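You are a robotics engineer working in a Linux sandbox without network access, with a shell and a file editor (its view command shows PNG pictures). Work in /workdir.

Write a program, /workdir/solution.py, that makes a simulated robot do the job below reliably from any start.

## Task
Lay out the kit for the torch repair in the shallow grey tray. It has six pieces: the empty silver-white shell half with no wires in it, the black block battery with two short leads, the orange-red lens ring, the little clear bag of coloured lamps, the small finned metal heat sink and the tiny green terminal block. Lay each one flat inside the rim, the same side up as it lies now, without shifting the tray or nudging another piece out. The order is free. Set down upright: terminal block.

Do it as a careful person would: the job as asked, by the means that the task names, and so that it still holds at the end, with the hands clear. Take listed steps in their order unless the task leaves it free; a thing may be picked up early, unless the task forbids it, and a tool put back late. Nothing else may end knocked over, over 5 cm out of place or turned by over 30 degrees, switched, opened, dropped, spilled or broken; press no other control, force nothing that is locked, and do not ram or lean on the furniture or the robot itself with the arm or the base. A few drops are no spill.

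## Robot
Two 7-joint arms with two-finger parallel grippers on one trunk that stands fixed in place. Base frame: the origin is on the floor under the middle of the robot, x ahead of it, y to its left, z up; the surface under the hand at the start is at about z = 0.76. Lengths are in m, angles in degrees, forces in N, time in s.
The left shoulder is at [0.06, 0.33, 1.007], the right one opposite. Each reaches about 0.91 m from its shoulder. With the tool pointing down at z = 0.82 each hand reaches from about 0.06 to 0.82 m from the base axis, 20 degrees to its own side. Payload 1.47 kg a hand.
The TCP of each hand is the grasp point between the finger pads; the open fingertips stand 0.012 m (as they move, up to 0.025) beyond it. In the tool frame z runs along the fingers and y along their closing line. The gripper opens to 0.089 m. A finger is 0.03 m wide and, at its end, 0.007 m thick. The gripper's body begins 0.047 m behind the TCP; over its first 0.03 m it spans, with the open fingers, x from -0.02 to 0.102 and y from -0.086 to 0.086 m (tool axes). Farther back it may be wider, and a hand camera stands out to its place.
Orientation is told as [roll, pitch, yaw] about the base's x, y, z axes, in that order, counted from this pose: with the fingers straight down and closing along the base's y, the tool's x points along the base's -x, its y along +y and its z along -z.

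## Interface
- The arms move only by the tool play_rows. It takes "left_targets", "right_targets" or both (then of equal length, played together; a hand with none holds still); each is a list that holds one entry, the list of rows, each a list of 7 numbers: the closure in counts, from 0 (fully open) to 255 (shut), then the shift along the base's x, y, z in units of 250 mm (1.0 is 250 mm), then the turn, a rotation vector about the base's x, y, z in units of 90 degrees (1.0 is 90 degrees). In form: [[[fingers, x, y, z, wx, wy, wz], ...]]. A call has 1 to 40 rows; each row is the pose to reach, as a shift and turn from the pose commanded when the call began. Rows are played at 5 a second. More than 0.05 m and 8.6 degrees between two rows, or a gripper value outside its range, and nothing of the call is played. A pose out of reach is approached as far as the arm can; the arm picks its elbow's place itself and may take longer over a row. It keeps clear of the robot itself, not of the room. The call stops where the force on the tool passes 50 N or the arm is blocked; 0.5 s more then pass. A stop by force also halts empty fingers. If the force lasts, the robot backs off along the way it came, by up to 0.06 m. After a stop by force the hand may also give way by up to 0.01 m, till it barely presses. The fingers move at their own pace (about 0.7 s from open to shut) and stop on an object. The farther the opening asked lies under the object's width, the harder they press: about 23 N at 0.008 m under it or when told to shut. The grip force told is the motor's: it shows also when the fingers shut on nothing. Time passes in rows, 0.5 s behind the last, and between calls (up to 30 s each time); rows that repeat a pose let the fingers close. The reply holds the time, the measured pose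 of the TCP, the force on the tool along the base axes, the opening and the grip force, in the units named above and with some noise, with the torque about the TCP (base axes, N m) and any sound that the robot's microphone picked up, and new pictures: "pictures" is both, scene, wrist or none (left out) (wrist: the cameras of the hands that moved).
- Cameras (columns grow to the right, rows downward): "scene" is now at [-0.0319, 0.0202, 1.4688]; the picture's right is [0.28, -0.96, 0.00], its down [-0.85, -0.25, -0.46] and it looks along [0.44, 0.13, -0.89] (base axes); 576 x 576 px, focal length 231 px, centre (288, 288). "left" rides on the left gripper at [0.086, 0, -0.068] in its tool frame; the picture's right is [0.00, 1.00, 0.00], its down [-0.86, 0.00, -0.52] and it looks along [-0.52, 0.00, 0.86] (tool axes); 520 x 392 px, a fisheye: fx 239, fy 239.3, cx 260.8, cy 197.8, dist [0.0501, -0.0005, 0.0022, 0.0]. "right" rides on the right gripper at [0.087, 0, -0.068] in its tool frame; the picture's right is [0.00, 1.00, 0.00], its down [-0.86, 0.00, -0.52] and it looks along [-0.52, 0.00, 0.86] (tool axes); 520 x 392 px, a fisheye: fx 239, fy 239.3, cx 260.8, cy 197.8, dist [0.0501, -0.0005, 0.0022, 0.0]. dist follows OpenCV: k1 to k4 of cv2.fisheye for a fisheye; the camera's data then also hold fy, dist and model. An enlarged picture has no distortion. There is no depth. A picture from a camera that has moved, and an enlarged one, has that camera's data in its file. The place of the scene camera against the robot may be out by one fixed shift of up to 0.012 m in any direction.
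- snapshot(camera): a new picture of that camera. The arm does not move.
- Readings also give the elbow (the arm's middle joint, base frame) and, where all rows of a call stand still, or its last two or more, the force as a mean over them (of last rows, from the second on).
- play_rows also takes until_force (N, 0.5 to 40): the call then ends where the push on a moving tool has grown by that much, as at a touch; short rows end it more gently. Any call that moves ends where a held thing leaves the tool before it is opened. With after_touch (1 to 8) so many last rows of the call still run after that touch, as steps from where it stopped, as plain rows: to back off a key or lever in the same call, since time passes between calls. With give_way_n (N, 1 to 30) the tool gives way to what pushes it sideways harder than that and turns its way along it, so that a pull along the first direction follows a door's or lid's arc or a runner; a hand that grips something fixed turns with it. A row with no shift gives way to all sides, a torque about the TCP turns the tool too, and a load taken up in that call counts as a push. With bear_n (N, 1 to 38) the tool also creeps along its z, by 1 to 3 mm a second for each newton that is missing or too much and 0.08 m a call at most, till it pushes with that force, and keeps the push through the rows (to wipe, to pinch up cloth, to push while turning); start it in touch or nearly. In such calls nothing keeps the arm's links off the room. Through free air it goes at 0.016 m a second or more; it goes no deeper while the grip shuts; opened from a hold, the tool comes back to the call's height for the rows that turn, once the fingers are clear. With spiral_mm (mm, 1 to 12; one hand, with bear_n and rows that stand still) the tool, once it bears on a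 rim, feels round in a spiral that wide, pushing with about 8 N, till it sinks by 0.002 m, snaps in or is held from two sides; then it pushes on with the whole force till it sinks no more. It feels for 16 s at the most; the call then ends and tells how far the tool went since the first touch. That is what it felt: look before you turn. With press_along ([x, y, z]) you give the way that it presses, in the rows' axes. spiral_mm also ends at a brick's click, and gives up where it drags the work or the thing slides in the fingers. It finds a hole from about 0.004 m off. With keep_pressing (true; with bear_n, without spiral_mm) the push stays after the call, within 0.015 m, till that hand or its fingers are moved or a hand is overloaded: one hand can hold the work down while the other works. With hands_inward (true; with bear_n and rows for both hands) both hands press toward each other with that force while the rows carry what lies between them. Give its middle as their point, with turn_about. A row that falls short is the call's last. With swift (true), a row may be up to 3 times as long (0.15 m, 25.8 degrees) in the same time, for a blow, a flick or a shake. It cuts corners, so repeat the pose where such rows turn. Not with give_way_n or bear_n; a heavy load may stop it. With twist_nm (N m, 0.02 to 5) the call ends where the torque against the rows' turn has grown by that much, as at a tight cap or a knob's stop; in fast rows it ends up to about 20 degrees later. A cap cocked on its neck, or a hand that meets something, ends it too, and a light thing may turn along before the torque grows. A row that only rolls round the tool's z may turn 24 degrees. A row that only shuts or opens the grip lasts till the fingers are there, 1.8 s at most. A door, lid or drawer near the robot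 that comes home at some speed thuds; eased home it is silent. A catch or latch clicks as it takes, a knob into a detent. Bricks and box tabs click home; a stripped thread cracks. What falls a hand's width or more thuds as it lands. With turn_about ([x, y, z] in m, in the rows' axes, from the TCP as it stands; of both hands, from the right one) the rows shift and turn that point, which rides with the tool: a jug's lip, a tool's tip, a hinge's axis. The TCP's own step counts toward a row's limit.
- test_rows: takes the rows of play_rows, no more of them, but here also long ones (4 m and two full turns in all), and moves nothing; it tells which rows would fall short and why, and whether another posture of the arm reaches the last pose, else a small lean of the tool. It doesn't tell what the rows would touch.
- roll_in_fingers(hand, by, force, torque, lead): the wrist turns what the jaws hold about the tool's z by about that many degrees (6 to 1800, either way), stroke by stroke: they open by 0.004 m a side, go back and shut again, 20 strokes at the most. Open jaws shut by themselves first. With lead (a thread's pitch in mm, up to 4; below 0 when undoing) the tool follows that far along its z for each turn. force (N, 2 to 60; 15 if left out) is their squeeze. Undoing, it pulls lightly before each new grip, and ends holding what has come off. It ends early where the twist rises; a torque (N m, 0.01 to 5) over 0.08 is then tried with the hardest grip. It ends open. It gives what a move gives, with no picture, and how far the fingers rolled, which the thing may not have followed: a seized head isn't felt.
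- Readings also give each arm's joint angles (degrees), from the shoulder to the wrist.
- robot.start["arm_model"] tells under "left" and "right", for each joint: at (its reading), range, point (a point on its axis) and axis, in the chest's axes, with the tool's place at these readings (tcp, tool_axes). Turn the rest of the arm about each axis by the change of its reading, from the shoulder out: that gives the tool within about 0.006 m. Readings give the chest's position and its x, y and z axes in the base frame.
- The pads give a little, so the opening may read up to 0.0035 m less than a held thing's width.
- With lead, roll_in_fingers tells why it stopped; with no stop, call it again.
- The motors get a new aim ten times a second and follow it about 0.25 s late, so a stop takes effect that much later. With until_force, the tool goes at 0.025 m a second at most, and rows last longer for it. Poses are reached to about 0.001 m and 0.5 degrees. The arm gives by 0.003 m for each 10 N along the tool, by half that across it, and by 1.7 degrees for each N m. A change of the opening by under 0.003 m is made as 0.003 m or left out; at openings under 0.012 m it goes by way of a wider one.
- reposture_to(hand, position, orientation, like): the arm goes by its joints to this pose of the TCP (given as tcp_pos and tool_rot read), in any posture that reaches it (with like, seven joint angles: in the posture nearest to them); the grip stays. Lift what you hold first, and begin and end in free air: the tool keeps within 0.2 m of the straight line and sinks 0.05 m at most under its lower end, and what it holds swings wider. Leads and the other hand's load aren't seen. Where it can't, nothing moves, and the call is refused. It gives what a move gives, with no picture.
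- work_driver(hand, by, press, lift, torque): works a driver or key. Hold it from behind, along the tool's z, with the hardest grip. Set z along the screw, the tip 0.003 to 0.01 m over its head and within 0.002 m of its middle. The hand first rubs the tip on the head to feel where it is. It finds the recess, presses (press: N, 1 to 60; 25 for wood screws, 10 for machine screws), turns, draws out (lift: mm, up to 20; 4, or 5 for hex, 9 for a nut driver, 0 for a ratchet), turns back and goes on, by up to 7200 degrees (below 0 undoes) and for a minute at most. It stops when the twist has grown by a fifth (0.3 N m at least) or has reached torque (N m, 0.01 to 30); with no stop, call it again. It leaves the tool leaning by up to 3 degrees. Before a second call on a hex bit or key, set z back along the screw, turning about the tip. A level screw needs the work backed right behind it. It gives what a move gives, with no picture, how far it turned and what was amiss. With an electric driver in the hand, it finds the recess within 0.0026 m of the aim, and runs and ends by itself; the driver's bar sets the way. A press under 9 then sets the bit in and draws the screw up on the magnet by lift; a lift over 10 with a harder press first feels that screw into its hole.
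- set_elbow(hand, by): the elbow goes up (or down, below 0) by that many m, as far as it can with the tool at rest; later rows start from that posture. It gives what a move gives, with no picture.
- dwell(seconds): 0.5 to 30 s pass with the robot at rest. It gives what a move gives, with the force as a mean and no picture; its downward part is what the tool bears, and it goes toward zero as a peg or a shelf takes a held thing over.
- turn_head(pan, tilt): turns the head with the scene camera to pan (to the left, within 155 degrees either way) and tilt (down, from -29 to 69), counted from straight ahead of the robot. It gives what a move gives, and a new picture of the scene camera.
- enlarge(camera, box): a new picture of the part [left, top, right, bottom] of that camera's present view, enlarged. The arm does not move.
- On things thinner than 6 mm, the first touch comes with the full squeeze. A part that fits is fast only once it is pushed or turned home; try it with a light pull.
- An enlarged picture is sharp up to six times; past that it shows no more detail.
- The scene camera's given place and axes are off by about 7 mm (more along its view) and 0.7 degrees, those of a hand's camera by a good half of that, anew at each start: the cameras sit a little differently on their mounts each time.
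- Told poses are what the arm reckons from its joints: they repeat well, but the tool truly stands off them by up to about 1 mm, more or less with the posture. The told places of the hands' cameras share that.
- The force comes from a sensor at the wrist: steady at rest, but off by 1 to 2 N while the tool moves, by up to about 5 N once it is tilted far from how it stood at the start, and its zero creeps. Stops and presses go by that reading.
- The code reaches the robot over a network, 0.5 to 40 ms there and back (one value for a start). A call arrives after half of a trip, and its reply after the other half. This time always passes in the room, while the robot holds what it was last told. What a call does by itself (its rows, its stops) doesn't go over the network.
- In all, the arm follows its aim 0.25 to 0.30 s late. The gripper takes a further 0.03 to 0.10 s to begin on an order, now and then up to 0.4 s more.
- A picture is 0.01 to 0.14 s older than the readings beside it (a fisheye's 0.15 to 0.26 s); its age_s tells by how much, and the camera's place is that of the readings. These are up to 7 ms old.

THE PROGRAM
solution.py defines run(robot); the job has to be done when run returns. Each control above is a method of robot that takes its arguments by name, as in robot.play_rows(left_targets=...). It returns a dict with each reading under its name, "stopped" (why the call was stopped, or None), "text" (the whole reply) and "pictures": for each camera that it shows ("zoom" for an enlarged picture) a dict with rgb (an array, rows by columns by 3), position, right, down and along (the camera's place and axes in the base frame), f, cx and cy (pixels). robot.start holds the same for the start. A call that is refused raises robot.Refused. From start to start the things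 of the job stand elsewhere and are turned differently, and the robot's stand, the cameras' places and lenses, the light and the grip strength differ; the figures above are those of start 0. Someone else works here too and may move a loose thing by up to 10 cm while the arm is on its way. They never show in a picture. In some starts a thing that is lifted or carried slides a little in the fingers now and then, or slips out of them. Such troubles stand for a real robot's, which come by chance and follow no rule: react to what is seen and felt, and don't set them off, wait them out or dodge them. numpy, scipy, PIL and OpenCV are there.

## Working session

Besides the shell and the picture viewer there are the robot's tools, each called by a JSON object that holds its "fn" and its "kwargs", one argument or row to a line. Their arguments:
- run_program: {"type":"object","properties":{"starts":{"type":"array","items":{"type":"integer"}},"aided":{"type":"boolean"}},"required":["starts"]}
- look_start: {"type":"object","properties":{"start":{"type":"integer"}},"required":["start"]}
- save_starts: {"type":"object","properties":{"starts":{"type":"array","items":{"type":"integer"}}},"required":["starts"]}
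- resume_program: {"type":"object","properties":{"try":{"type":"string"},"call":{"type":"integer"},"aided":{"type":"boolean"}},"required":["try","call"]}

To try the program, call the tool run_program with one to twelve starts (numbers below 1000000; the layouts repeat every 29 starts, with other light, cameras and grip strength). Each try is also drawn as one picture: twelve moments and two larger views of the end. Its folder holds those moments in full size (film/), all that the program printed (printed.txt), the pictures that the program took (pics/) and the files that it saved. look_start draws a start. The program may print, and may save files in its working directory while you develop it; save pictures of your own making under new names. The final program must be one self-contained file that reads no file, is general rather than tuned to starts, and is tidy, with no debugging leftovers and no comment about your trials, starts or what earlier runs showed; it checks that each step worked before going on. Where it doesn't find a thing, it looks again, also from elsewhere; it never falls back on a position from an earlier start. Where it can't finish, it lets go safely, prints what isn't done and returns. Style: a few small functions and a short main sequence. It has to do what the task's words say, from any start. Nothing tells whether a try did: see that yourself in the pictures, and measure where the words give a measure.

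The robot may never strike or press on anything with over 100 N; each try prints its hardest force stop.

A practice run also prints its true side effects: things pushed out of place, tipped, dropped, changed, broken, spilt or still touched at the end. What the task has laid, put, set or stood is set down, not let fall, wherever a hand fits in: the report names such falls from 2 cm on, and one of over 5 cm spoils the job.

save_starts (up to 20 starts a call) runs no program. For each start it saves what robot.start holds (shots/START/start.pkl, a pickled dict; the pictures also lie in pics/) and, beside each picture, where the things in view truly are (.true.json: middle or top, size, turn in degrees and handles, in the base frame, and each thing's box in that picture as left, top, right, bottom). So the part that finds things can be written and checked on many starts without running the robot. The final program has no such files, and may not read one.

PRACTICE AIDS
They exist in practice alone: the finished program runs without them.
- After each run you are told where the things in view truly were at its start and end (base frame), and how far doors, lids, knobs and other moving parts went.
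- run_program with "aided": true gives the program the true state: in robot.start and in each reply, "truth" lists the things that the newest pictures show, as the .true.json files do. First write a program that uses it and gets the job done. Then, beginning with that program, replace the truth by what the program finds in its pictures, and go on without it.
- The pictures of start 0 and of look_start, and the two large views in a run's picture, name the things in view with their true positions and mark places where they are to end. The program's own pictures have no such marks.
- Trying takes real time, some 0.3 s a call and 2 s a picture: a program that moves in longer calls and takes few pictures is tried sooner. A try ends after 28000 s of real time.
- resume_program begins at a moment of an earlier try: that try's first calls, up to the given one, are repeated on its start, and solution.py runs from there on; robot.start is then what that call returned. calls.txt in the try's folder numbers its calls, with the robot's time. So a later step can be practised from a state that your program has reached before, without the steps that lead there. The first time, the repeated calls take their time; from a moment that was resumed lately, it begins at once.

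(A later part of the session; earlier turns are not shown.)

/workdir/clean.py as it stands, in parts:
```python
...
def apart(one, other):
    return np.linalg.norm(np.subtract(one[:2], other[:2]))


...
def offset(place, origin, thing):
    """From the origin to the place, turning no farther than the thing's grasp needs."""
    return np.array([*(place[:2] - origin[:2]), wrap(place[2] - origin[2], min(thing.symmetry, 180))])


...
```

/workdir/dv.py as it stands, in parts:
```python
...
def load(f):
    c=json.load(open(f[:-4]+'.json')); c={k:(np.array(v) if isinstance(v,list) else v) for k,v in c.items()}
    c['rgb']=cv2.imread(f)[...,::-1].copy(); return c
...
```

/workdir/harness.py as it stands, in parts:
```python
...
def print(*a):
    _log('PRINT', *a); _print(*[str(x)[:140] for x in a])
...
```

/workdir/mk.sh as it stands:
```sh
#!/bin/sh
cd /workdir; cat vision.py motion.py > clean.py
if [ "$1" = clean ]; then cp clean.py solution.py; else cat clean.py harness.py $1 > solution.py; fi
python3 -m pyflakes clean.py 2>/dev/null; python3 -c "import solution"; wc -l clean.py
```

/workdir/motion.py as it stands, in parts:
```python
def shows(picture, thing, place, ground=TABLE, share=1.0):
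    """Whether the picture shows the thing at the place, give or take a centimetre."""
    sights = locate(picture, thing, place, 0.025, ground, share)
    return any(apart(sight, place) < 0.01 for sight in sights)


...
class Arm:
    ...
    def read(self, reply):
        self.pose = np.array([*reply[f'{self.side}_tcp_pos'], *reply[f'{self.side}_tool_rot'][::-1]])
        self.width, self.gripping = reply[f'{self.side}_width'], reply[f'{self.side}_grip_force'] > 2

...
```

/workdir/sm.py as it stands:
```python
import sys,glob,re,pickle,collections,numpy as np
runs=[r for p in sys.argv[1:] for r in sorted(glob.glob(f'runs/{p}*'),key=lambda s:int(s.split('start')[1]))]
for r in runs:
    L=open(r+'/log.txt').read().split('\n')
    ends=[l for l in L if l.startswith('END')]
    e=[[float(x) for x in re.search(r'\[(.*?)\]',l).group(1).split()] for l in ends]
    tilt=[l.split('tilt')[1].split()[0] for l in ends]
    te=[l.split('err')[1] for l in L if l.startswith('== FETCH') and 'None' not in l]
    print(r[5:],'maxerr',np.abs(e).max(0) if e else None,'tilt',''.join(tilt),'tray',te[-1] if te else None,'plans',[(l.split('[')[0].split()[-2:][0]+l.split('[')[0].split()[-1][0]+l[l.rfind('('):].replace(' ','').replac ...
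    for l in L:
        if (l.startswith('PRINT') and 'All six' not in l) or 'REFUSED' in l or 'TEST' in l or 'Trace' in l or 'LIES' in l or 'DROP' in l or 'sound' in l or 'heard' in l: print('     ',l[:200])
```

{"fn": "run_program", "kwargs": {
  "starts": [203,204,205,206,207,208,209,210],
  "aided": true
}}

```text
start 203: the program ran to its end; ended at 263 s after 220 calls; force stops 0; side effects: none; picture: runs/032_start203/film.png
truly, at the start (base frame, m): lens ring middle [0.73, 0.087, 0.765], turned -90.0 degrees; parts tray top [0.313, 0.11, 0.764], turned 149.0 degrees; upper torch shell middle [0.341, 0.412, 0.771], turned 29.0 degrees; torch battery middle [0.376, -0.217, 0.77], turned 51.0 degrees; small parts bag middle [0.246, -0.231, 0.766], turned -59.0 degrees; used heat sink middle [0.304, -0.044, 0.766], turned 59.0 degrees; terminal block middle [0.376, -0.05, 0.766], turned -5.0 degrees; stylus middle [0.52, -0.05, 0.764], turned 75.0 degrees; block battery middle [0.505, -0.229, 0.768], turned 82.0 degrees; circuit board middle [0.605, -0.145, 0.767], turned -84.0 degrees; red probe middle [0.562, -0.266, 0.765], turned 90.0 degrees; parts tray middle [0.313, 0.11, 0.772], turned 149.0 degrees; glass fuse middle [0.506, -0.31, 0.763], turned -75.0 degrees; torch reflector middle [0.611, 0.093, 0.777], turned -58.0 degrees; black probe middle [0.612, -0.266, 0.766], turned 90.0 degrees; volume knob middle [0.558, 0.364, 0.771], turned to 70.0 degrees (shut 0.0, open 270.0)
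truly, at the end (base frame, m): lens ring middle [0.355, 0.058, 0.769], turned -107.0 degrees; parts tray top [0.313, 0.11, 0.764], turned 149.0 degrees; upper torch shell middle [0.273, 0.103, 0.775], turned -31.0 degrees; torch battery middle [0.279, 0.161, 0.774], turned 149.0 degrees; small parts bag middle [0.383, 0.108, 0.77], turned 59.0 degrees; used heat sink middle [0.335, 0.118, 0.77], turned 149.0 degrees; terminal block middle [0.351, 0.146, 0.77], turned 59.0 degrees; torch tail cap middle [0.57, 0.57, 0.844], turned -90.0 degrees; pocket torch switch middle [0.555, 0.57, 0.802], slid to -0.0 (shut 0.0, open 0.006); pocket torch middle [0.57, 0.57, 0.798], turned -90.0 degrees; screw jar lid middle [0.66, -0.77, 0.979], turned -90.0 degrees; red probe lead middle [0.558, -0.448, 0.766]; screw jar middle [0.66, -0.77, 0.939], turned -90.0 degrees; cell tester sliding contact middle [0.59, 0.745, 0.79], slid to 0.0 (shut 0.0, open 0.012); treble knob middle [0.549, 0.402, 0.771], turned to 50.0 degrees (shut -135.0, open 135.0); cell tester middle [0.61, 0.705, 0.776], turned -90.0 degrees
truly, parts that move: volume knob turns from 0 (shut) to 270 (open) degrees: 70 at the start, 70 to 70 on the way, 70 at the end; pocket torch switch slides from 0 (shut) to 6 (open) mm: -0 at the start, -0 to -0 on the way, -0 at the end; cell tester sliding contact slides from 0 (shut) to 12 (open) mm: 0 at the start, 0 to 0 on the way, 0 at the end; treble knob turns from -135 (shut) to 135 (open) degrees: 50 at the start, 50 to 50 on the way, 50 at the end; bass knob turns from -135 (shut) to 135 (open) degrees: -0 at the start, -0 to -0 on the way, -0 at the end; red clip jaw turns from 0 (shut) to 14 (open) degrees: -0 at the start, -0 to -0 on the way, -0 at the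 end; phone power button slides from 0 (shut) to 0 (open) mm: -0 at the start, -0 to -0 on the way, -0 at the end; torch slide switch slides from 0 (shut) to 4 (open) mm: 0 at the start, 0 to 0 on the way, 0 at the end
Setback with the bag of lamps: the bag of lamps is not where it was expected
All six pieces lie in the tray.

start 204: the program ran to its end; ended at 260 s after 218 calls; force stops 0; side effects: none; picture: runs/032_start204/film.png
truly, at the start (base frame, m): lens ring middle [0.73, 0.087, 0.765], turned -90.0 degrees; parts tray top [0.293, 0.127, 0.764], turned -121.0 degrees; upper torch shell middle [0.378, 0.339, 0.771], turned -146.0 degrees; torch battery middle [0.295, -0.159, 0.77], turned 161.0 degrees; small parts bag middle [0.363, -0.076, 0.766], turned -32.0 degrees; used heat sink middle [0.29, -0.096, 0.766], turned -113.0 degrees; terminal block middle [0.385, -0.134, 0.766], turned 169.0 degrees; block battery middle [0.505, -0.229, 0.768], turned 82.0 degrees; stylus middle [0.52, -0.05, 0.764], turned 75.0 degrees; circuit board middle [0.605, -0.145, 0.767], turned -84.0 degrees; parts tray middle [0.293, 0.127, 0.772], turned -121.0 degrees; red probe middle [0.562, -0.266, 0.765], turned 90.0 degrees; glass fuse middle [0.506, -0.31, 0.763], turned -75.0 degrees; black probe middle [0.612, -0.266, 0.766], turned 90.0 degrees; volume knob middle [0.558, 0.364, 0.771], turned to 70.0 degrees (shut 0.0, open 270.0); phone middle [0.601, 0.287, 0.764], turned -78.0 degrees
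truly, at the end (base frame, m): lens ring middle [0.239, 0.086, 0.769], turned -178.0 degrees; parts tray top [0.293, 0.127, 0.764], turned -121.0 degrees; upper torch shell middle [0.286, 0.17, 0.775], turned -122.0 degrees; torch battery middle [0.351, 0.142, 0.774], turned -121.0 degrees; small parts bag middle [0.289, 0.056, 0.77], turned -31.0 degrees; used heat sink middle [0.302, 0.106, 0.77], turned -122.0 degrees; terminal block middle [0.33, 0.089, 0.77], turned 148.0 degrees; torch tail cap middle [0.57, 0.57, 0.844], turned -90.0 degrees; pocket torch switch middle [0.555, 0.57, 0.802], slid to -0.0 (shut 0.0, open 0.006); pocket torch middle [0.57, 0.57, 0.798], turned -90.0 degrees; screw jar lid middle [0.66, -0.77, 0.979], turned -90.0 degrees; red probe lead middle [0.558, -0.448, 0.766]; screw jar middle [0.66, -0.77, 0.939], turned -90.0 degrees; cell tester sliding contact middle [0.59, 0.745, 0.79], slid to 0.0 (shut 0.0, open 0.012); treble knob middle [0.549, 0.402, 0.771], turned to 50.0 degrees (shut -135.0, open 135.0); cell tester middle [0.61, 0.705, 0.776], turned -90.0 degrees
truly, parts that move: volume knob turns from 0 (shut) to 270 (open) degrees: 70 at the start, 70 to 70 on the way, 70 at the end; pocket torch switch slides from 0 (shut) to 6 (open) mm: -0 at the start, -0 to -0 on the way, -0 at the end; cell tester sliding contact slides from 0 (shut) to 12 (open) mm: 0 at the start, 0 to 0 on the way, 0 at the end; treble knob turns from -135 (shut) to 135 (open) degrees: 50 at the start, 50 to 50 on the way, 50 at the end; bass knob turns from -135 (shut) to 135 (open) degrees: -0 at the start, -0 to -0 on the way, -0 at the end; red clip jaw turns from 0 (shut) to 14 (open) degrees: -0 at the start, -0 to -0 on the way, -0 at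 the end; phone power button slides from 0 (shut) to 0 (open) mm: -0 at the start, -0 to -0 on the way, -0 at the end; phone volume down button slides from 0 (shut) to 0 (open) mm: -0 at the start, -0 to -0 on the way, -0 at the end
Setback with the terminal block: the terminal block is not where it was expected
All six pieces lie in the tray.

start 205: the program ran to its end; ended at 263 s after 217 calls; force stops 0; side effects: none; picture: runs/032_start205/film.png
truly, at the start (base frame, m): lens ring middle [0.73, -0.013, 0.765], turned -90.0 degrees; parts tray top [0.363, 0.044, 0.764], turned 7.0 degrees; upper torch shell middle [0.374, 0.442, 0.771], turned -165.0 degrees; torch battery middle [0.322, -0.154, 0.77], turned -146.0 degrees; small parts bag middle [0.413, -0.353, 0.766], turned 105.0 degrees; used heat sink middle [0.326, -0.394, 0.766], turned -42.0 degrees; terminal block middle [0.283, -0.39, 0.766], turned 159.0 degrees; block battery middle [0.505, -0.329, 0.768], turned 82.0 degrees; torch tail cap middle [0.57, 0.47, 0.844], turned -90.0 degrees; glass fuse middle [0.506, -0.41, 0.763], turned -75.0 degrees; red probe middle [0.562, -0.366, 0.765], turned 90.0 degrees; pocket torch switch middle [0.555, 0.47, 0.802], slid to -0.0 (shut 0.0, open 0.006); stylus middle [0.52, -0.151, 0.764], turned 75.0 degrees; circuit board middle [0.605, -0.245, 0.767], turned -84.0 degrees; black probe middle [0.612, -0.366, 0.766], turned 90.0 degrees; pocket torch middle [0.57, 0.47, 0.798], turned -90.0 degrees
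truly, at the end (base frame, m): lens ring middle [0.428, 0.027, 0.769], turned -67.0 degrees; parts tray top [0.363, 0.044, 0.764], turned 7.0 degrees; upper torch shell middle [0.337, 0.008, 0.775], turned -173.0 degrees; torch battery middle [0.305, 0.061, 0.774], turned -173.0 degrees; small parts bag middle [0.418, 0.085, 0.77], turned 97.0 degrees; used heat sink middle [0.375, 0.061, 0.77], turned 8.0 degrees; terminal block middle [0.371, 0.094, 0.77], turned -83.0 degrees; torch tail cap middle [0.57, 0.47, 0.844], turned -90.0 degrees; pocket torch switch middle [0.555, 0.47, 0.802], slid to -0.0 (shut 0.0, open 0.006); sponge middle [0.37, 0.85, 0.776]; red probe lead middle [0.557, -0.548, 0.766]; cell tester sliding contact middle [0.59, 0.645, 0.79], slid to 0.0 (shut 0.0, open 0.012); glass fuse middle [0.506, -0.41, 0.763], turned -75.0 degrees; pocket torch middle [0.57, 0.47, 0.798], turned -90.0 degrees; rechargeable cell middle [0.555, 0.742, 0.771], turned -91.0 degrees; cell tester middle [0.61, 0.605, 0.776], turned -90.0 degrees
truly, parts that move: pocket torch switch slides from 0 (shut) to 6 (open) mm: -0 at the start, -0 to -0 on the way, -0 at the end; cell tester sliding contact slides from 0 (shut) to 12 (open) mm: 0 at the start, 0 to 0 on the way, 0 at the end; red clip jaw turns from 0 (shut) to 14 (open) degrees: -0 at the start, -0 to -0 on the way, -0 at the end; volume knob turns from 0 (shut) to 270 (open) degrees: 70 at the start, 70 to 70 on the way, 70 at the end; bass knob turns from -135 (shut) to 135 (open) degrees: -0 at the start, -0 to -0 on the way, -0 at the end; treble knob turns from -135 (shut) to 135 (open) degrees: 50 at the start, 50 to 50 on the way, 50 at the end; phone power button slides from 0 (shut) to 0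 (open) mm: -0 at the start, -0 to -0 on the way, -0 at the end; torch slide switch slides from 0 (shut) to 4 (open) mm: 0 at the start, 0 to 0 on the way, 0 at the end
Setback with the lens ring: the lens ring is not where it was expected
All six pieces lie in the tray.

start 206: the program ran to its end; ended at 258 s after 214 calls; force stops 0; side effects: none; picture: runs/032_start206/film.png
truly, at the start (base frame, m): lens ring middle [0.73, 0.087, 0.765], turned -90.0 degrees; parts tray top [0.352, 0.105, 0.764], turned 23.0 degrees; upper torch shell middle [0.396, 0.498, 0.771], turned 65.0 degrees; torch battery middle [0.345, -0.112, 0.77], turned -115.0 degrees; small parts bag middle [0.408, -0.306, 0.766], turned -61.0 degrees; used heat sink middle [0.436, -0.201, 0.766], turned -136.0 degrees; terminal block middle [0.255, -0.109, 0.766], turned -109.0 degrees; parts tray middle [0.352, 0.105, 0.772], turned 23.0 degrees; block battery middle [0.505, -0.229, 0.768], turned 82.0 degrees; stylus middle [0.52, -0.051, 0.764], turned 75.0 degrees; torch reflector middle [0.611, 0.093, 0.777], turned -58.0 degrees; circuit board middle [0.605, -0.145, 0.767], turned -84.0 degrees; red clip jaw middle [0.63, 0.171, 0.767], turned to -0.0 degrees (shut 0.0, open 14.0); phone middle [0.601, 0.286, 0.764], turned -78.0 degrees; red probe middle [0.562, -0.266, 0.765], turned 90.0 degrees; glass fuse middle [0.506, -0.31, 0.763], turned -75.0 degrees
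truly, at the end (base frame, m): lens ring middle [0.282, 0.1, 0.769], turned -67.0 degrees; parts tray top [0.352, 0.105, 0.764], turned 23.0 degrees; upper torch shell middle [0.363, 0.146, 0.775], turned 23.0 degrees; torch battery middle [0.401, 0.08, 0.774], turned -156.0 degrees; small parts bag middle [0.307, 0.049, 0.77], turned -66.0 degrees; used heat sink middle [0.345, 0.081, 0.77], turned 24.0 degrees; terminal block middle [0.356, 0.053, 0.77], turned -66.0 degrees; torch tail cap middle [0.57, 0.57, 0.844], turned -90.0 degrees; pocket torch switch middle [0.555, 0.57, 0.802], slid to -0.0 (shut 0.0, open 0.006); pocket torch middle [0.57, 0.57, 0.798], turned -90.0 degrees; screw jar lid middle [0.66, -0.77, 0.979], turned -90.0 degrees; red probe lead middle [0.557, -0.448, 0.766]; screw jar middle [0.66, -0.77, 0.939], turned -90.0 degrees; cell tester sliding contact middle [0.59, 0.745, 0.79], slid to 0.0 (shut 0.0, open 0.012); treble knob middle [0.549, 0.402, 0.771], turned to 50.0 degrees (shut -135.0, open 135.0); cell tester middle [0.61, 0.705, 0.776], turned -90.0 degrees
truly, parts that move: red clip jaw turns from 0 (shut) to 14 (open) degrees: -0 at the start, -0 to -0 on the way, -0 at the end; pocket torch switch slides from 0 (shut) to 6 (open) mm: -0 at the start, -0 to -0 on the way, -0 at the end; cell tester sliding contact slides from 0 (shut) to 12 (open) mm: 0 at the start, 0 to 0 on the way, 0 at the end; treble knob turns from -135 (shut) to 135 (open) degrees: 50 at the start, 50 to 50 on the way, 50 at the end; bass knob turns from -135 (shut) to 135 (open) degrees: -0 at the start, -0 to -0 on the way, -0 at the end; volume knob turns from 0 (shut) to 270 (open) degrees: 70 at the start, 70 to 70 on the way, 70 at the end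; torch slide switch slides from 0 (shut) to 4 (open) mm: 0 at the start, 0 to 0 on the way, 0 at the end
Setback with the shell half: the shell half is not where it was expected
All six pieces lie in the tray.

start 207: the program ran to its end; ended at 287 s after 230 calls; force stops 0; side effects: none; picture: runs/032_start207/film.png
truly, at the start (base frame, m): lens ring middle [0.73, 0.037, 0.765], turned -90.0 degrees; parts tray top [0.282, 0.102, 0.764], turned 179.0 degrees; upper torch shell middle [0.44, 0.494, 0.771], turned 115.0 degrees; torch battery middle [0.406, -0.184, 0.77], turned -139.0 degrees; small parts bag middle [0.248, -0.271, 0.766], turned -54.0 degrees; used heat sink middle [0.252, -0.123, 0.766], turned 84.0 degrees; terminal block middle [0.277, -0.212, 0.766], turned 131.0 degrees; volume knob middle [0.558, 0.314, 0.771], turned to 70.0 degrees (shut 0.0, open 270.0); phone middle [0.601, 0.236, 0.764], turned -78.0 degrees; bass knob middle [0.554, 0.333, 0.771], turned to -0.0 degrees (shut -135.0, open 135.0); treble knob middle [0.549, 0.352, 0.771], turned to 50.0 degrees (shut -135.0, open 135.0); stylus middle [0.52, -0.101, 0.764], turned 75.0 degrees; red clip jaw middle [0.63, 0.121, 0.767], turned to -0.0 degrees (shut 0.0, open 14.0); amplifier middle [0.607, 0.345, 0.77], turned 102.0 degrees; block battery middle [0.505, -0.279, 0.768], turned 82.0 degrees; parts tray middle [0.282, 0.102, 0.772], turned 179.0 degrees
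truly, at the end (base frame, m): lens ring middle [0.345, 0.076, 0.769], turned -94.0 degrees; parts tray top [0.282, 0.102, 0.764], turned 179.0 degrees; upper torch shell middle [0.249, 0.074, 0.775], turned -2.0 degrees; torch battery middle [0.227, 0.127, 0.774], turned 179.0 degrees; small parts bag middle [0.345, 0.134, 0.77], turned -91.0 degrees; used heat sink middle [0.296, 0.12, 0.77], turned 179.0 degrees; terminal block middle [0.297, 0.152, 0.77], turned 89.0 degrees; torch tail cap middle [0.57, 0.52, 0.844], turned -90.0 degrees; pocket torch switch middle [0.555, 0.52, 0.802], slid to -0.0 (shut 0.0, open 0.006); pocket torch middle [0.57, 0.52, 0.798], turned -90.0 degrees; red probe lead middle [0.557, -0.498, 0.766]; cell tester sliding contact middle [0.59, 0.695, 0.79], slid to 0.0 (shut 0.0, open 0.012); sponge middle [0.37, 0.9, 0.776]; cell tester middle [0.61, 0.655, 0.776], turned -90.0 degrees; rechargeable cell middle [0.555, 0.792, 0.771], turned -91.0 degrees; glass fuse middle [0.506, -0.36, 0.763], turned -75.0 degrees
truly, parts that move: volume knob turns from 0 (shut) to 270 (open) degrees: 70 at the start, 70 to 70 on the way, 70 at the end; bass knob turns from -135 (shut) to 135 (open) degrees: -0 at the start, -0 to -0 on the way, -0 at the end; treble knob turns from -135 (shut) to 135 (open) degrees: 50 at the start, 50 to 50 on the way, 50 at the end; red clip jaw turns from 0 (shut) to 14 (open) degrees: -0 at the start, -0 to -0 on the way, -0 at the end; pocket torch switch slides from 0 (shut) to 6 (open) mm: -0 at the start, -0 to -0 on the way, -0 at the end; cell tester sliding contact slides from 0 (shut) to 12 (open) mm: 0 at the start, 0 to 0 on the way, 0 at the end; phone power button slides from 0 (shut) to 0 (open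) mm: -0 at the start, -0 to -0 on the way, -0 at the end; phone volume down button slides from 0 (shut) to 0 (open) mm: -0 at the start, -0 to -0 on the way, -0 at the end
Setback with the battery: it is not in the fingers
All six pieces lie in the tray.

start 208: the program ran to its end; ended at 474 s after 350 calls; force stops 0; side effects: none; picture: runs/032_start208/film.png
truly, at the start (base frame, m): lens ring middle [0.73, -0.013, 0.765], turned -90.0 degrees; parts tray top [0.321, -0.044, 0.764], turned 1.0 degrees; upper torch shell middle [0.299, 0.154, 0.771], turned 111.0 degrees; torch battery middle [0.474, -0.168, 0.77], turned -90.0 degrees; small parts bag middle [0.242, -0.199, 0.766], turned -37.0 degrees; used heat sink middle [0.378, -0.192, 0.766], turned -165.0 degrees; terminal block middle [0.473, -0.241, 0.766], turned -56.0 degrees; torch tail cap middle [0.57, 0.47, 0.844], turned -90.0 degrees; pocket torch switch middle [0.555, 0.47, 0.802], slid to -0.0 (shut 0.0, open 0.006); block battery middle [0.505, -0.329, 0.768], turned 82.0 degrees; pocket torch middle [0.57, 0.47, 0.798], turned -90.0 degrees; stylus middle [0.52, -0.151, 0.764], turned 75.0 degrees; cell tester sliding contact middle [0.59, 0.645, 0.79], slid to 0.0 (shut 0.0, open 0.012); cell tester middle [0.61, 0.605, 0.776], turned -90.0 degrees; circuit board middle [0.605, -0.245, 0.767], turned -84.0 degrees; red probe middle [0.562, -0.366, 0.765], turned 90.0 degrees
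truly, at the end (base frame, m): lens ring middle [0.384, -0.067, 0.769], turned -102.0 degrees; parts tray top [0.322, -0.044, 0.764], turned 1.0 degrees; upper torch shell middle [0.292, -0.079, 0.775], turned -179.0 degrees; torch battery middle [0.28, -0.004, 0.774], turned 1.0 degrees; small parts bag middle [0.384, -0.01, 0.77], turned -88.0 degrees; used heat sink middle [0.336, -0.029, 0.77], turned -179.0 degrees; terminal block middle [0.335, 0.003, 0.77], turned 91.0 degrees; torch tail cap middle [0.57, 0.47, 0.844], turned -90.0 degrees; pocket torch switch middle [0.555, 0.47, 0.802], slid to -0.0 (shut 0.0, open 0.006); sponge middle [0.37, 0.85, 0.776]; red probe lead middle [0.557, -0.548, 0.766]; cell tester sliding contact middle [0.59, 0.645, 0.79], slid to 0.0 (shut 0.0, open 0.012); pocket torch middle [0.57, 0.47, 0.798], turned -90.0 degrees; glass fuse middle [0.506, -0.41, 0.763], turned -75.0 degrees; rechargeable cell middle [0.555, 0.742, 0.771], turned -91.0 degrees; cell tester middle [0.61, 0.605, 0.776], turned -90.0 degrees
truly, parts that move: pocket torch switch slides from 0 (shut) to 6 (open) mm: -0 at the start, -0 to -0 on the way, -0 at the end; cell tester sliding contact slides from 0 (shut) to 12 (open) mm: 0 at the start, 0 to 0 on the way, 0 at the end; red clip jaw turns from 0 (shut) to 14 (open) degrees: -0 at the start, -0 to -0 on the way, -0 at the end; phone power button slides from 0 (shut) to 0 (open) mm: -0 at the start, -0 to -0 on the way, -0 at the end; torch slide switch slides from 0 (shut) to 4 (open) mm: 0 at the start, 0 to 0 on the way, 0 at the end; volume knob turns from 0 (shut) to 270 (open) degrees: 70 at the start, 70 to 70 on the way, 70 at the end; bass knob turns from -135 (shut) to 135 (open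) degrees: -0 at the start, -0 to -0 on the way, -0 at the end; treble knob turns from -135 (shut) to 135 (open) degrees: 50 at the start, 50 to 50 on the way, 50 at the end
Setback with the terminal block: stopped in row 4 (right hand): the held thing left the tool; the commanded pose is now the measured one
Setback with the battery: stopped in row 13 (right hand): the held thing left the tool; the commanded pose is now the measured one
The heat sink is not at its place in the tray.
All six pieces lie in the tray.

start 209: the program ran to its end; ended at 257 s after 206 calls; force stops 0; side effects: none; picture: runs/032_start209/film.png
truly, at the start (base frame, m): lens ring middle [0.73, 0.087, 0.765], turned -90.0 degrees; parts tray top [0.289, 0.09, 0.764], turned -176.0 degrees; upper torch shell middle [0.433, 0.548, 0.771], turned 107.0 degrees; torch battery middle [0.288, -0.193, 0.77], turned -114.0 degrees; small parts bag middle [0.393, -0.247, 0.766], turned 35.0 degrees; used heat sink middle [0.251, -0.065, 0.766], turned 14.0 degrees; terminal block middle [0.251, -0.14, 0.766], turned 4.0 degrees; stylus middle [0.52, -0.05, 0.764], turned 75.0 degrees; block battery middle [0.505, -0.229, 0.768], turned 82.0 degrees; circuit board middle [0.605, -0.145, 0.767], turned -84.0 degrees; red probe middle [0.562, -0.266, 0.765], turned 90.0 degrees; glass fuse middle [0.506, -0.31, 0.763], turned -75.0 degrees; parts tray middle [0.289, 0.09, 0.772], turned -176.0 degrees; torch reflector middle [0.611, 0.093, 0.777], turned -58.0 degrees; black probe middle [0.612, -0.266, 0.766], turned 90.0 degrees; volume knob middle [0.558, 0.364, 0.771], turned to 70.0 degrees (shut 0.0, open 270.0)
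truly, at the end (base frame, m): lens ring middle [0.354, 0.072, 0.769], turned -87.0 degrees; parts tray top [0.289, 0.09, 0.764], turned -176.0 degrees; upper torch shell middle [0.259, 0.06, 0.775], turned 5.0 degrees; torch battery middle [0.23, 0.112, 0.774], turned -175.0 degrees; small parts bag middle [0.345, 0.13, 0.77], turned 94.0 degrees; used heat sink middle [0.3, 0.108, 0.77], turned 4.0 degrees; terminal block middle [0.298, 0.141, 0.77], turned 95.0 degrees; torch tail cap middle [0.57, 0.57, 0.844], turned -90.0 degrees; pocket torch switch middle [0.555, 0.57, 0.802], slid to -0.0 (shut 0.0, open 0.006); pocket torch middle [0.57, 0.57, 0.798], turned -90.0 degrees; screw jar lid middle [0.66, -0.77, 0.979], turned -90.0 degrees; red probe lead middle [0.558, -0.448, 0.766]; screw jar middle [0.66, -0.77, 0.939], turned -90.0 degrees; cell tester sliding contact middle [0.59, 0.745, 0.79], slid to 0.0 (shut 0.0, open 0.012); treble knob middle [0.549, 0.402, 0.771], turned to 50.0 degrees (shut -135.0, open 135.0); cell tester middle [0.61, 0.705, 0.776], turned -90.0 degrees
truly, parts that move: volume knob turns from 0 (shut) to 270 (open) degrees: 70 at the start, 70 to 70 on the way, 70 at the end; pocket torch switch slides from 0 (shut) to 6 (open) mm: -0 at the start, -0 to -0 on the way, -0 at the end; cell tester sliding contact slides from 0 (shut) to 12 (open) mm: 0 at the start, 0 to 0 on the way, 0 at the end; treble knob turns from -135 (shut) to 135 (open) degrees: 50 at the start, 50 to 50 on the way, 50 at the end; bass knob turns from -135 (shut) to 135 (open) degrees: -0 at the start, -0 to -0 on the way, -0 at the end; red clip jaw turns from 0 (shut) to 14 (open) degrees: -0 at the start, -0 to -0 on the way, -0 at the end; phone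 power button slides from 0 (shut) to 0 (open) mm: -0 at the start, -0 to -0 on the way, -0 at the end; torch slide switch slides from 0 (shut) to 4 (open) mm: 0 at the start, 0 to 0 on the way, 0 at the end
All six pieces lie in the tray.

start 210: the program ran to its end; ended at 275 s after 238 calls; force stops 0; side effects: none; picture: runs/032_start210/film.png
truly, at the start (base frame, m): lens ring middle [0.73, 0.037, 0.765], turned -90.0 degrees; parts tray top [0.313, 0.076, 0.764], turned 147.0 degrees; upper torch shell middle [0.31, 0.253, 0.771], turned 168.0 degrees; torch battery middle [0.292, -0.217, 0.77], turned -88.0 degrees; small parts bag middle [0.413, -0.105, 0.766], turned 35.0 degrees; used heat sink middle [0.353, -0.218, 0.766], turned 131.0 degrees; terminal block middle [0.324, -0.287, 0.766], turned 170.0 degrees; block battery middle [0.505, -0.279, 0.768], turned 82.0 degrees; parts tray middle [0.313, 0.076, 0.772], turned 147.0 degrees; stylus middle [0.52, -0.101, 0.764], turned 75.0 degrees; glass fuse middle [0.506, -0.36, 0.763], turned -75.0 degrees; torch reflector middle [0.611, 0.043, 0.777], turned -58.0 degrees; circuit board middle [0.605, -0.195, 0.767], turned -84.0 degrees; red probe middle [0.562, -0.316, 0.765], turned 90.0 degrees; red clip jaw middle [0.63, 0.121, 0.767], turned to -0.0 degrees (shut 0.0, open 14.0); phone middle [0.601, 0.236, 0.764], turned -78.0 degrees
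truly, at the end (base frame, m): lens ring middle [0.353, 0.021, 0.769], turned -109.0 degrees; parts tray top [0.313, 0.076, 0.764], turned 147.0 degrees; upper torch shell middle [0.27, 0.065, 0.775], turned 146.0 degrees; torch battery middle [0.305, 0.133, 0.774], turned -33.0 degrees; small parts bag middle [0.382, 0.07, 0.77], turned 57.0 degrees; used heat sink middle [0.335, 0.084, 0.77], turned 147.0 degrees; terminal block middle [0.352, 0.112, 0.77], turned -123.0 degrees; torch tail cap middle [0.57, 0.52, 0.844], turned -90.0 degrees; pocket torch switch middle [0.555, 0.52, 0.802], slid to -0.0 (shut 0.0, open 0.006); pocket torch middle [0.57, 0.52, 0.798], turned -90.0 degrees; red probe lead middle [0.557, -0.498, 0.766]; cell tester sliding contact middle [0.59, 0.695, 0.79], slid to 0.0 (shut 0.0, open 0.012); sponge middle [0.37, 0.9, 0.776]; cell tester middle [0.61, 0.655, 0.776], turned -90.0 degrees; rechargeable cell middle [0.555, 0.792, 0.771], turned -91.0 degrees; glass fuse middle [0.506, -0.36, 0.763], turned -75.0 degrees
truly, parts that move: red clip jaw turns from 0 (shut) to 14 (open) degrees: -0 at the start, -0 to -0 on the way, -0 at the end; pocket torch switch slides from 0 (shut) to 6 (open) mm: -0 at the start, -0 to -0 on the way, -0 at the end; cell tester sliding contact slides from 0 (shut) to 12 (open) mm: 0 at the start, 0 to 0 on the way, 0 at the end; volume knob turns from 0 (shut) to 270 (open) degrees: 70 at the start, 70 to 70 on the way, 70 at the end; bass knob turns from -135 (shut) to 135 (open) degrees: -0 at the start, -0 to -0 on the way, -0 at the end; torch slide switch slides from 0 (shut) to 4 (open) mm: 0 at the start, 0 to 0 on the way, 0 at the end; treble knob turns from -135 (shut) to 135 (open) degrees: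 50 at the start, 50 to 50 on the way, 50 at the end; phone power button slides from 0 (shut) to 0 (open) mm: -0 at the start, -0 to -0 on the way, -0 at the end
Setback with the heat sink: the heat sink is not where it was expected
Setback with the battery: stopped in row 4 (right hand): the held thing left the tool; the commanded pose is now the measured one
All six pieces lie in the tray.
```

```bash
cd /workdir && python3 sm.py 032
```

```text
032_start203 maxerr [1.  2.7 0. ] tilt 000000 tray  [ 1.   2.1 -0.2] plans ['32l', '34l', '41r', '46l', '54r', '48l(15,0)', '28l']
      119 reposture_to REFUSED it found no way there; nothing moved {'hand': 'left', 'position': [0.24479999999999996, -0.23080000000000006, 0.9521676133225794], 'orientation': [0.0, 0.0, 30.432870638951357
      120 TEST left hand would fall short: row 9 (row 9: the arm would meet the other arm; short by 0.026 m and 2.0 degrees; no clear posture reaches the last pose from here; it does with the tool turned by
      PRINT Setback with the bag of lamps: the bag of lamps is not where it was expected
032_start204 maxerr [3.7 2.3 1. ] tilt 000000 tray  [ 1.1  1.  -0.5] plans ['32l', '35r', '35l', '38r', '30l', '53l(15,0)', '27l']
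      PRINT Setback with the terminal block: the terminal block is not where it was expected
032_start205 maxerr [2.4 1.6 1. ] tilt 000000 tray  [-0.4  0.6  0.2] plans ['38r', '44r(-5,0)', '33r', '43r', '53r(20,0)', '94l(30,0)', '39l']
      PRINT Setback with the lens ring: the lens ring is not where it was expected
032_start206 maxerr [3.9 2.4 1. ] tilt 000000 tray  [-2.4 -1.1  0.9] plans ['42r', '31r', '36r', '38r', '54l(15,0)', '33l', '33l']
      PRINT Setback with the shell half: the shell half is not where it was expected
032_start207 maxerr [2.5 1.3 1. ] tilt 000000 tray  [-1.4  0.7 -0.3] plans ['35r', '38r', '39l', '39l', '61l', '51l(20,0)', '38l']
      PRINT Setback with the battery: it is not in the fingers
032_start208 maxerr [2.3 2.2 1. ] tilt 000000 tray  [ 0.4 -0.7  0.6] plans ['30r', '40r', '39r', '38r(-5,0)', '27r', '29l', '46r', '52r(20,0)', '35l']
      PRINT Setback with the terminal block: stopped in row 4 (right hand): the held thing left the tool; the commanded pose is now the measured one
         LIES pic39 terminal block 3 fit 0.60 [20 10 13] up truth 0 [0.76, 0.773] spot off [ 3. -5.] err [ 1. -0.] yaw 126.0 -55.0
      PRINT Setback with the battery: stopped in row 13 (right hand): the held thing left the tool; the commanded pose is now the measured one
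      PRINT The heat sink is not at its place in the tray.
         LIES pic67 heat sink 3 fit 0.83 [20 22 13] up truth 0 [0.764, 0.777] spot off [ 2. -0.] err [ 0. -1.] yaw 126.0 -147.0
      264 TEST left hand would fall short: row 1, 2, 3, 4 (row 1: the arm would meet the other arm; short by 0.076 m and 0.0 degrees; another posture of the arm reaches the last pose)
032_start209 maxerr [3.3 3.  1. ] tilt 000000 tray  [-2.1  1.6  0.4] plans ['30l', '36l', '36r', '38r', '50l(15,0)', '40l']
032_start210 maxerr [1.2 2.4 1. ] tilt 000000 tray  [-0.3  0.8  0.2] plans ['34r', '34r', '37r', '34r', '34r', '33r', '51l(20,0)', '24l']
      PRINT Setback with the heat sink: the heat sink is not where it was expected
      PRINT Setback with the battery: stopped in row 4 (right hand): the held thing left the tool; the commanded pose is now the measured one
```

```bash
cd /workdir && grep -B9 -A8 "not in the fingers" runs/032_start207/log.txt | cut -c1-175; echo; grep -B3 -A32 "stopped in row 13 (right hand): the held" runs/032_start208/log.txt | cut -c1-190 | grep -v " play " | head -30; grep -B6 -A6 "^264" runs/032_start208/log.txt | cut -c1-160
```

```text
92 play l 5  [0.4023, -0.1733, 0.8202] [0.1, 0.0, -135.1] 0.0888 0.0 [-0.4, 0.3, 0.1] [54, 36, 2, 92, -2, 52, 102] 115.6 
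   LOC pic37 battery 0.02 need 0.46 [('0.91', [0.5, -1.2, 0.1]), ('0.11', [17.1, -0.5, 11.0]), ('0.02', [17.9, 20.0, -45.8])] 0.1s
96 play l 1  [0.4022, -0.173, 0.8204] [0.1, 0.0, -135.1] 0.0356 0.1 [-0.5, 0.3, 0.1] [54, 36, 2, 92, -2, 52, 102] 117.8 
97 play l 3 F [0.4042, -0.1707, 0.8122] [0.1, 0.0, -138.6] 0.0356 0.0 [0.0, 0.3, 0.0] [53, 36, 3, 92, -2, 51, 98] 119.0 
   LOC pic39 battery 0.008 need 0.46 [('0.94', [0.1, -0.6, 0.1])] 0.0s
101 play l 8 F [0.4048, -0.1715, 0.7846] [-0.2, -0.3, -139.1] 0.0356 0.0 [-0.6, 0.7, 1.2] [53, 39, 3, 92, -2, 48, 97] 122.4 stopped in row 8 (left hand): the force on the tool
102 play l 1  [0.4048, -0.1702, 0.7868] [0.2, 0.1, -139.1] 0.0356 0.0 [-0.2, 0.5, -0.4] [53, 39, 2, 93, -2, 48, 98] 123.2 
103 play l 1  [0.4046, -0.1713, 0.7869] [0.2, 0.1, -139.1] 0.022 20.2 [-0.2, 0.4, 0.3] [54, 39, 2, 93, -2, 48, 98] 124.2 
104 play l 4  [0.4042, -0.1704, 0.8247] [-0.3, 0.2, -138.6] 0.022 0.0 [-0.8, 0.2, -0.6] [54, 35, 2, 92, -2, 53, 98] 125.5 
PRINT Setback with the battery: it is not in the fingers
105 play l 1  [0.4049, -0.1707, 0.8256] [-0.2, 0.0, -138.6] 0.0288 0.1 [-0.3, 0.2, 0.2] [53, 35, 2, 92, -2, 54, 98] 126.5 
106 play l 4  [0.4045, -0.1708, 0.8655] [-0.3, 0.0, -138.6] 0.0288 0.0 [-0.8, 0.1, 0.3] [53, 32, 3, 90, -2, 58, 98] 127.8 
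== FETCH battery tray [  0.2806   0.1027 178.6514] err [-1.4  0.7 -0.3]
107 play l 3  [0.4046, -0.17, 0.9396] [-0.3, 0.0, -138.6] 0.0288 0.0 [-0.1, 0.1, 0.0] [53, 28, 3, 83, -1, 69, 98] 129.0 
108 play l 1  [0.4047, -0.1701, 0.94] [-0.2, 0.0, -138.6] 0.0884 0.1 [-0.1, 0.2, 0.1] [53, 28, 3, 83, -1, 69, 98] 130.1 
109 repo l 0  [0.3005, 0.5975, 1.0498] [0.0, 0.2, 150.2] 0.0884 0.1 [0.2, 0.3, 0.3] [-45, -23, -2, 126, -1, 77, -77] 134.3 
110 repo r 0  [0.4042, -0.1708, 0.952] [0.0, -0.2, -35.1] 0.0888 0.1 [0.3, 0.1, -0.2] [26, -16, -1, 136, -1, 60, -120] 137.2 
   LOC pic41 battery 0.115 need 0.66 [('0.85', [-1.7, -0.5, -2.0]), ('0.27', [-17.5, -0.9, 1.6]), ('0.20', [15.6, -1.6, -3.2])] 0.1s

PRINT Setback with the battery: stopped in row 13 (right hand): the held thing left the tool; the commanded pose is now the measured one
== FETCH battery tray [  0.3224  -0.0447 181.5915] err [ 1.4 -0.7  0.6]
152 repo r 0  [0.2757, -0.0142, 0.952] [-0.1, 0.2, -4.4] 0.0883 0.0 [0.1, -0.5, -0.1] [57, -16, -1, 136, 0, 60, -120] 205.1 
   LOC pic53 battery 0.115 need 0.66 [('0.89', [-1.1, 3.4, -2.8]), ('0.32', [17.1, 2.9, -0.4]), ('0.31', [-19.0, 4.4, -2.8])] 0.1s
156 repo r 0  [0.3025, -0.0199, 0.9522] [-0.1, -0.2, -128.3] 0.0883 0.0 [0.2, -0.4, 0.0] [40, -14, 12, 134, 3, 60, -2] 209.3 
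165 repo r 0  [0.3226, -0.0445, 0.9519] [-0.1, -0.1, -132.8] 0.0887 0.0 [0.3, -0.5, -0.3] [34, -15, 12, 135, 4, 60, -3] 222.7 
   LOC pic55 tray 0.025 need 0.57 [('0.86', [0.7, -2.3, 0.6])] 0.2s
   LOC pic55 heat sink 0.025 need 0.22 [('0.53', [1.1, 1.3, 2.3]), ('0.27', [-30.9, 2.1, -32.4]), ('0.24', [8.1, -6.1, 11.9])] 0.2s
   LOC pic55 terminal block 0.025 need 0.23 [('0.90', [-1.6, -1.7, -2.0]), ('0.46', [4.0, -1.7, -2.0]), ('0.46', [-7.2, -1.7, -2.0])] 0.0s
169 repo r 0  [0.3222, -0.0448, 0.9522] [0.1, 0.0, -12.4] 0.0887 0.0 [0.4, -0.3, -0.2] [52, -15, -4, 135, -1, 60, -119] 227.2 
   LOC pic57 tray 0.025 need 0.57 [('0.85', [3.5, -0.8, 0.6])] 0.2s
   LOC pic57 heat sink 0.025 need 0.22 [('0.54', [0.0, 0.1, -1.6]), ('0.29', [-1.8, -9.2, -9.3]), ('0.14', [-25.4, -0.8, 89.8])] 0.2s
173 repo r 0  [0.3222, -0.0445, 0.952] [-0.2, -0.1, 107.2] 0.0887 0.1 [0.4, -0.5, -0.1] [34, -15, 13, 135, 4, 60, 117] 234.0 
   LOC pic59 tray 0.025 need 0.57 [('0.86', [-0.8, -0.1, 0.6])] 0.2s
   LOC pic59 heat sink 0.025 need 0.22 [('0.54', [1.5, -1.6, 2.3]), ('0.31', [0.6, -8.9, 2.3]), ('0.29', [-32.5, -1.5, -26.6])] 0.1s
PRINT The heat sink is not at its place in the tray.
== FETCH heat sink tray [  0.3224  -0.0447 181.5915] err [ 1.4 -0.7  0.6]
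177 repo r 0  [0.3371, -0.0274, 0.9523] [0.1, 0.0, -12.3] 0.0887 0.1 [0.1, -0.2, -0.3] [54, -10, -6, 131, -1, 60, -119] 240.8 
   LOC pic61 heat sink 0.115 need 0.20 [('0.81', [1.2, 1.7, -0.1]), ('0.43', [-7.0, -67.9, -0.1]), ('0.39', [-34.9, -3.5, -0.3])] 0.0s
181 repo r 0  [0.3571, -0.0259, 0.9523] [-0.1, -0.1, -134.5] 0.0887 0.1 [0.2, -0.3, -0.1] [42, -7, 3, 128, 0, 60, 0] 245.0 
== FETCH bag of lamps tray [  0.3224  -0.0447 181.5915] err [ 0.4 -0.7  0.6]
257 repo l 0  [0.2998, 0.5976, 1.05] [-0.1, 0.0, 149.9] 0.0887 0.0 [0.1, 0.0, 0.1] [-45, -24, -3, 126, -1, 77, -77] 357.4 
258 repo r 0  [0.2475, -0.1885, 0.9518] [0.1, 0.2, -143.1] 0.0883 0.1 [0.4, -0.7, -0.2] [22, -51, 13, 159, 10, 72, -10] 359.4 
   LOC pic83 bag of lamps 0.115 need 0.30 [('0.71', [-0.1, -2.6, -0.4]), ('0.03', [-1.2, 75.7, 87.2]), ('0.02', [41.0, 86.5, -55.9])] 0.5s
262 repo r 0  [0.3018, -0.5967, 1.0498] [0.0, 0.0, -150.1] 0.0887 0.0 [0.4, -0.4, -0.2] [-45, -23, -2, 126, -1, 77, -77] 363.9 
263 repo l 0  [0.2439, -0.2006, 0.9515] [-0.2, 0.1, 52.5] 0.0887 0.1 [0.3, -0.2, -0.3] [71, 18, 0, 96, 0, 65, -57] 367.1 
264 TEST left hand would fall short: row 1, 2, 3, 4 (row 1: the arm would meet the other arm; short by 0.076 m and 0.0 degrees; another posture of the arm reach
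265 repo l 0  [0.3005, 0.598, 1.0498] [0.1, 0.0, 150.2] 0.0887 0.0 [0.1, -0.3, 0.0] [-45, -23, -2, 126, -1, 77, -77] 370.3 
266 repo r 0  [0.2443, -0.2007, 0.9524] [0.2, 0.0, -127.5] 0.0887 0.2 [0.3, -0.4, -0.1] [49, -54, -11, 160, -10, 74, -8] 373.7 
   PLAN bag of lamps 46 right [  0.244  -0.201 232.566] [  0.383  -0.01  181.592] (0, 0)
268 play r 5  [0.2438, -0.2008, 0.8197] [-0.2, 0.0, -127.5] 0.0883 0.1 [0.3, -0.4, -0.2] [46, -38, -16, 176, -14, 42, -8] 375.3 
   LOC pic85 bag of lamps 0.02 need 0.21 [('0.45', [-0.6, -1.9, 0.5])] 0.3s
272 play r 1  [0.2438, -0.2008, 0.8198] [-0.2, 0.1, -127.5] 0.0484 0.1 [0.2, -0.4, -0.2] [46, -38, -15, 176, -14, 42, -8] 377.8 
```

```bash
cd /workdir && cat > dd.py <<'E'
import pickle,glob,sys,numpy as np,collections
import clean as c
T={t.name:t for t in [c.TRAY,*c.PIECES]}; D=collections.defaultdict(list); A=collections.defaultdict(list)
for p in sys.argv[1:]:
  for f in glob.glob(f'runs/{p}*/rec.pkl'):
    for r in pickle.load(open(f,'rb')):
        if np.isscalar(r['reach']) and r['reach']==0.025:
            t=T[r['name']]; ok=[(c.apart(q,r['centre']),abs(c.offset(q,r['centre'],t)[2]),s) for s,q in r['found'] if s>=r['share']*t.least_score]
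            D[t.name].append(min(ok)[0]*1000 if ok else 99); A[t.name].append(min(ok)[1] if ok else 99)
for n in D: print(n,len(D[n]),np.percentile(D[n],[50,90]).round(1),np.sort(D[n])[-6:].round(1),np.sort(A[n])[-6:].round())
E
python3 dd.py 032 031 026
```

```text
tray 103 [2.3 3.6] [4.  4.  4.  4.  4.5 4.5] [1. 1. 1. 1. 2. 2.]
heat sink 103 [2.3 3.8] [10.6 12.6 20.4 99.  99.  99. ] [22. 34. 43. 99. 99. 99.]
terminal block 83 [1.4 2.8] [2.9 2.9 3.1 3.6 3.6 3.7] [ 4.  4.  4.  4. 13. 13.]
battery 64 [1.8 3.4] [3.8 3.8 4.  4.  5.  5.4] [4. 4. 4. 4. 6. 6.]
bag of lamps 48 [1.8 3.8] [3.7 4.  4.1 4.1 5.1 5.1] [3. 3. 3. 4. 5. 5.]
lens ring 32 [1.4 2.4] [2.2 2.4 2.4 2.4 2.6 2.6] [0. 0. 0. 0. 0. 0.]
shell half 16 [1.6 2.7] [2.2 2.4 2.5 2.5 2.9 4.7] [0. 1. 1. 1. 1. 1.]
```

```bash
cd /workdir && python3 - <<'E'
m=open('motion.py').read()
m=m.replace('give or take a centimetre."""','give or take 7 mm."""').replace("apart(sight, place) < 0.01 for sight","apart(sight, place) < 0.007 for sight")
open('motion.py','w').write(m)
E
./mk.sh; cp motion.py motion_v6.py; cp vision.py vision_v6.py
```

```text
759 clean.py
```

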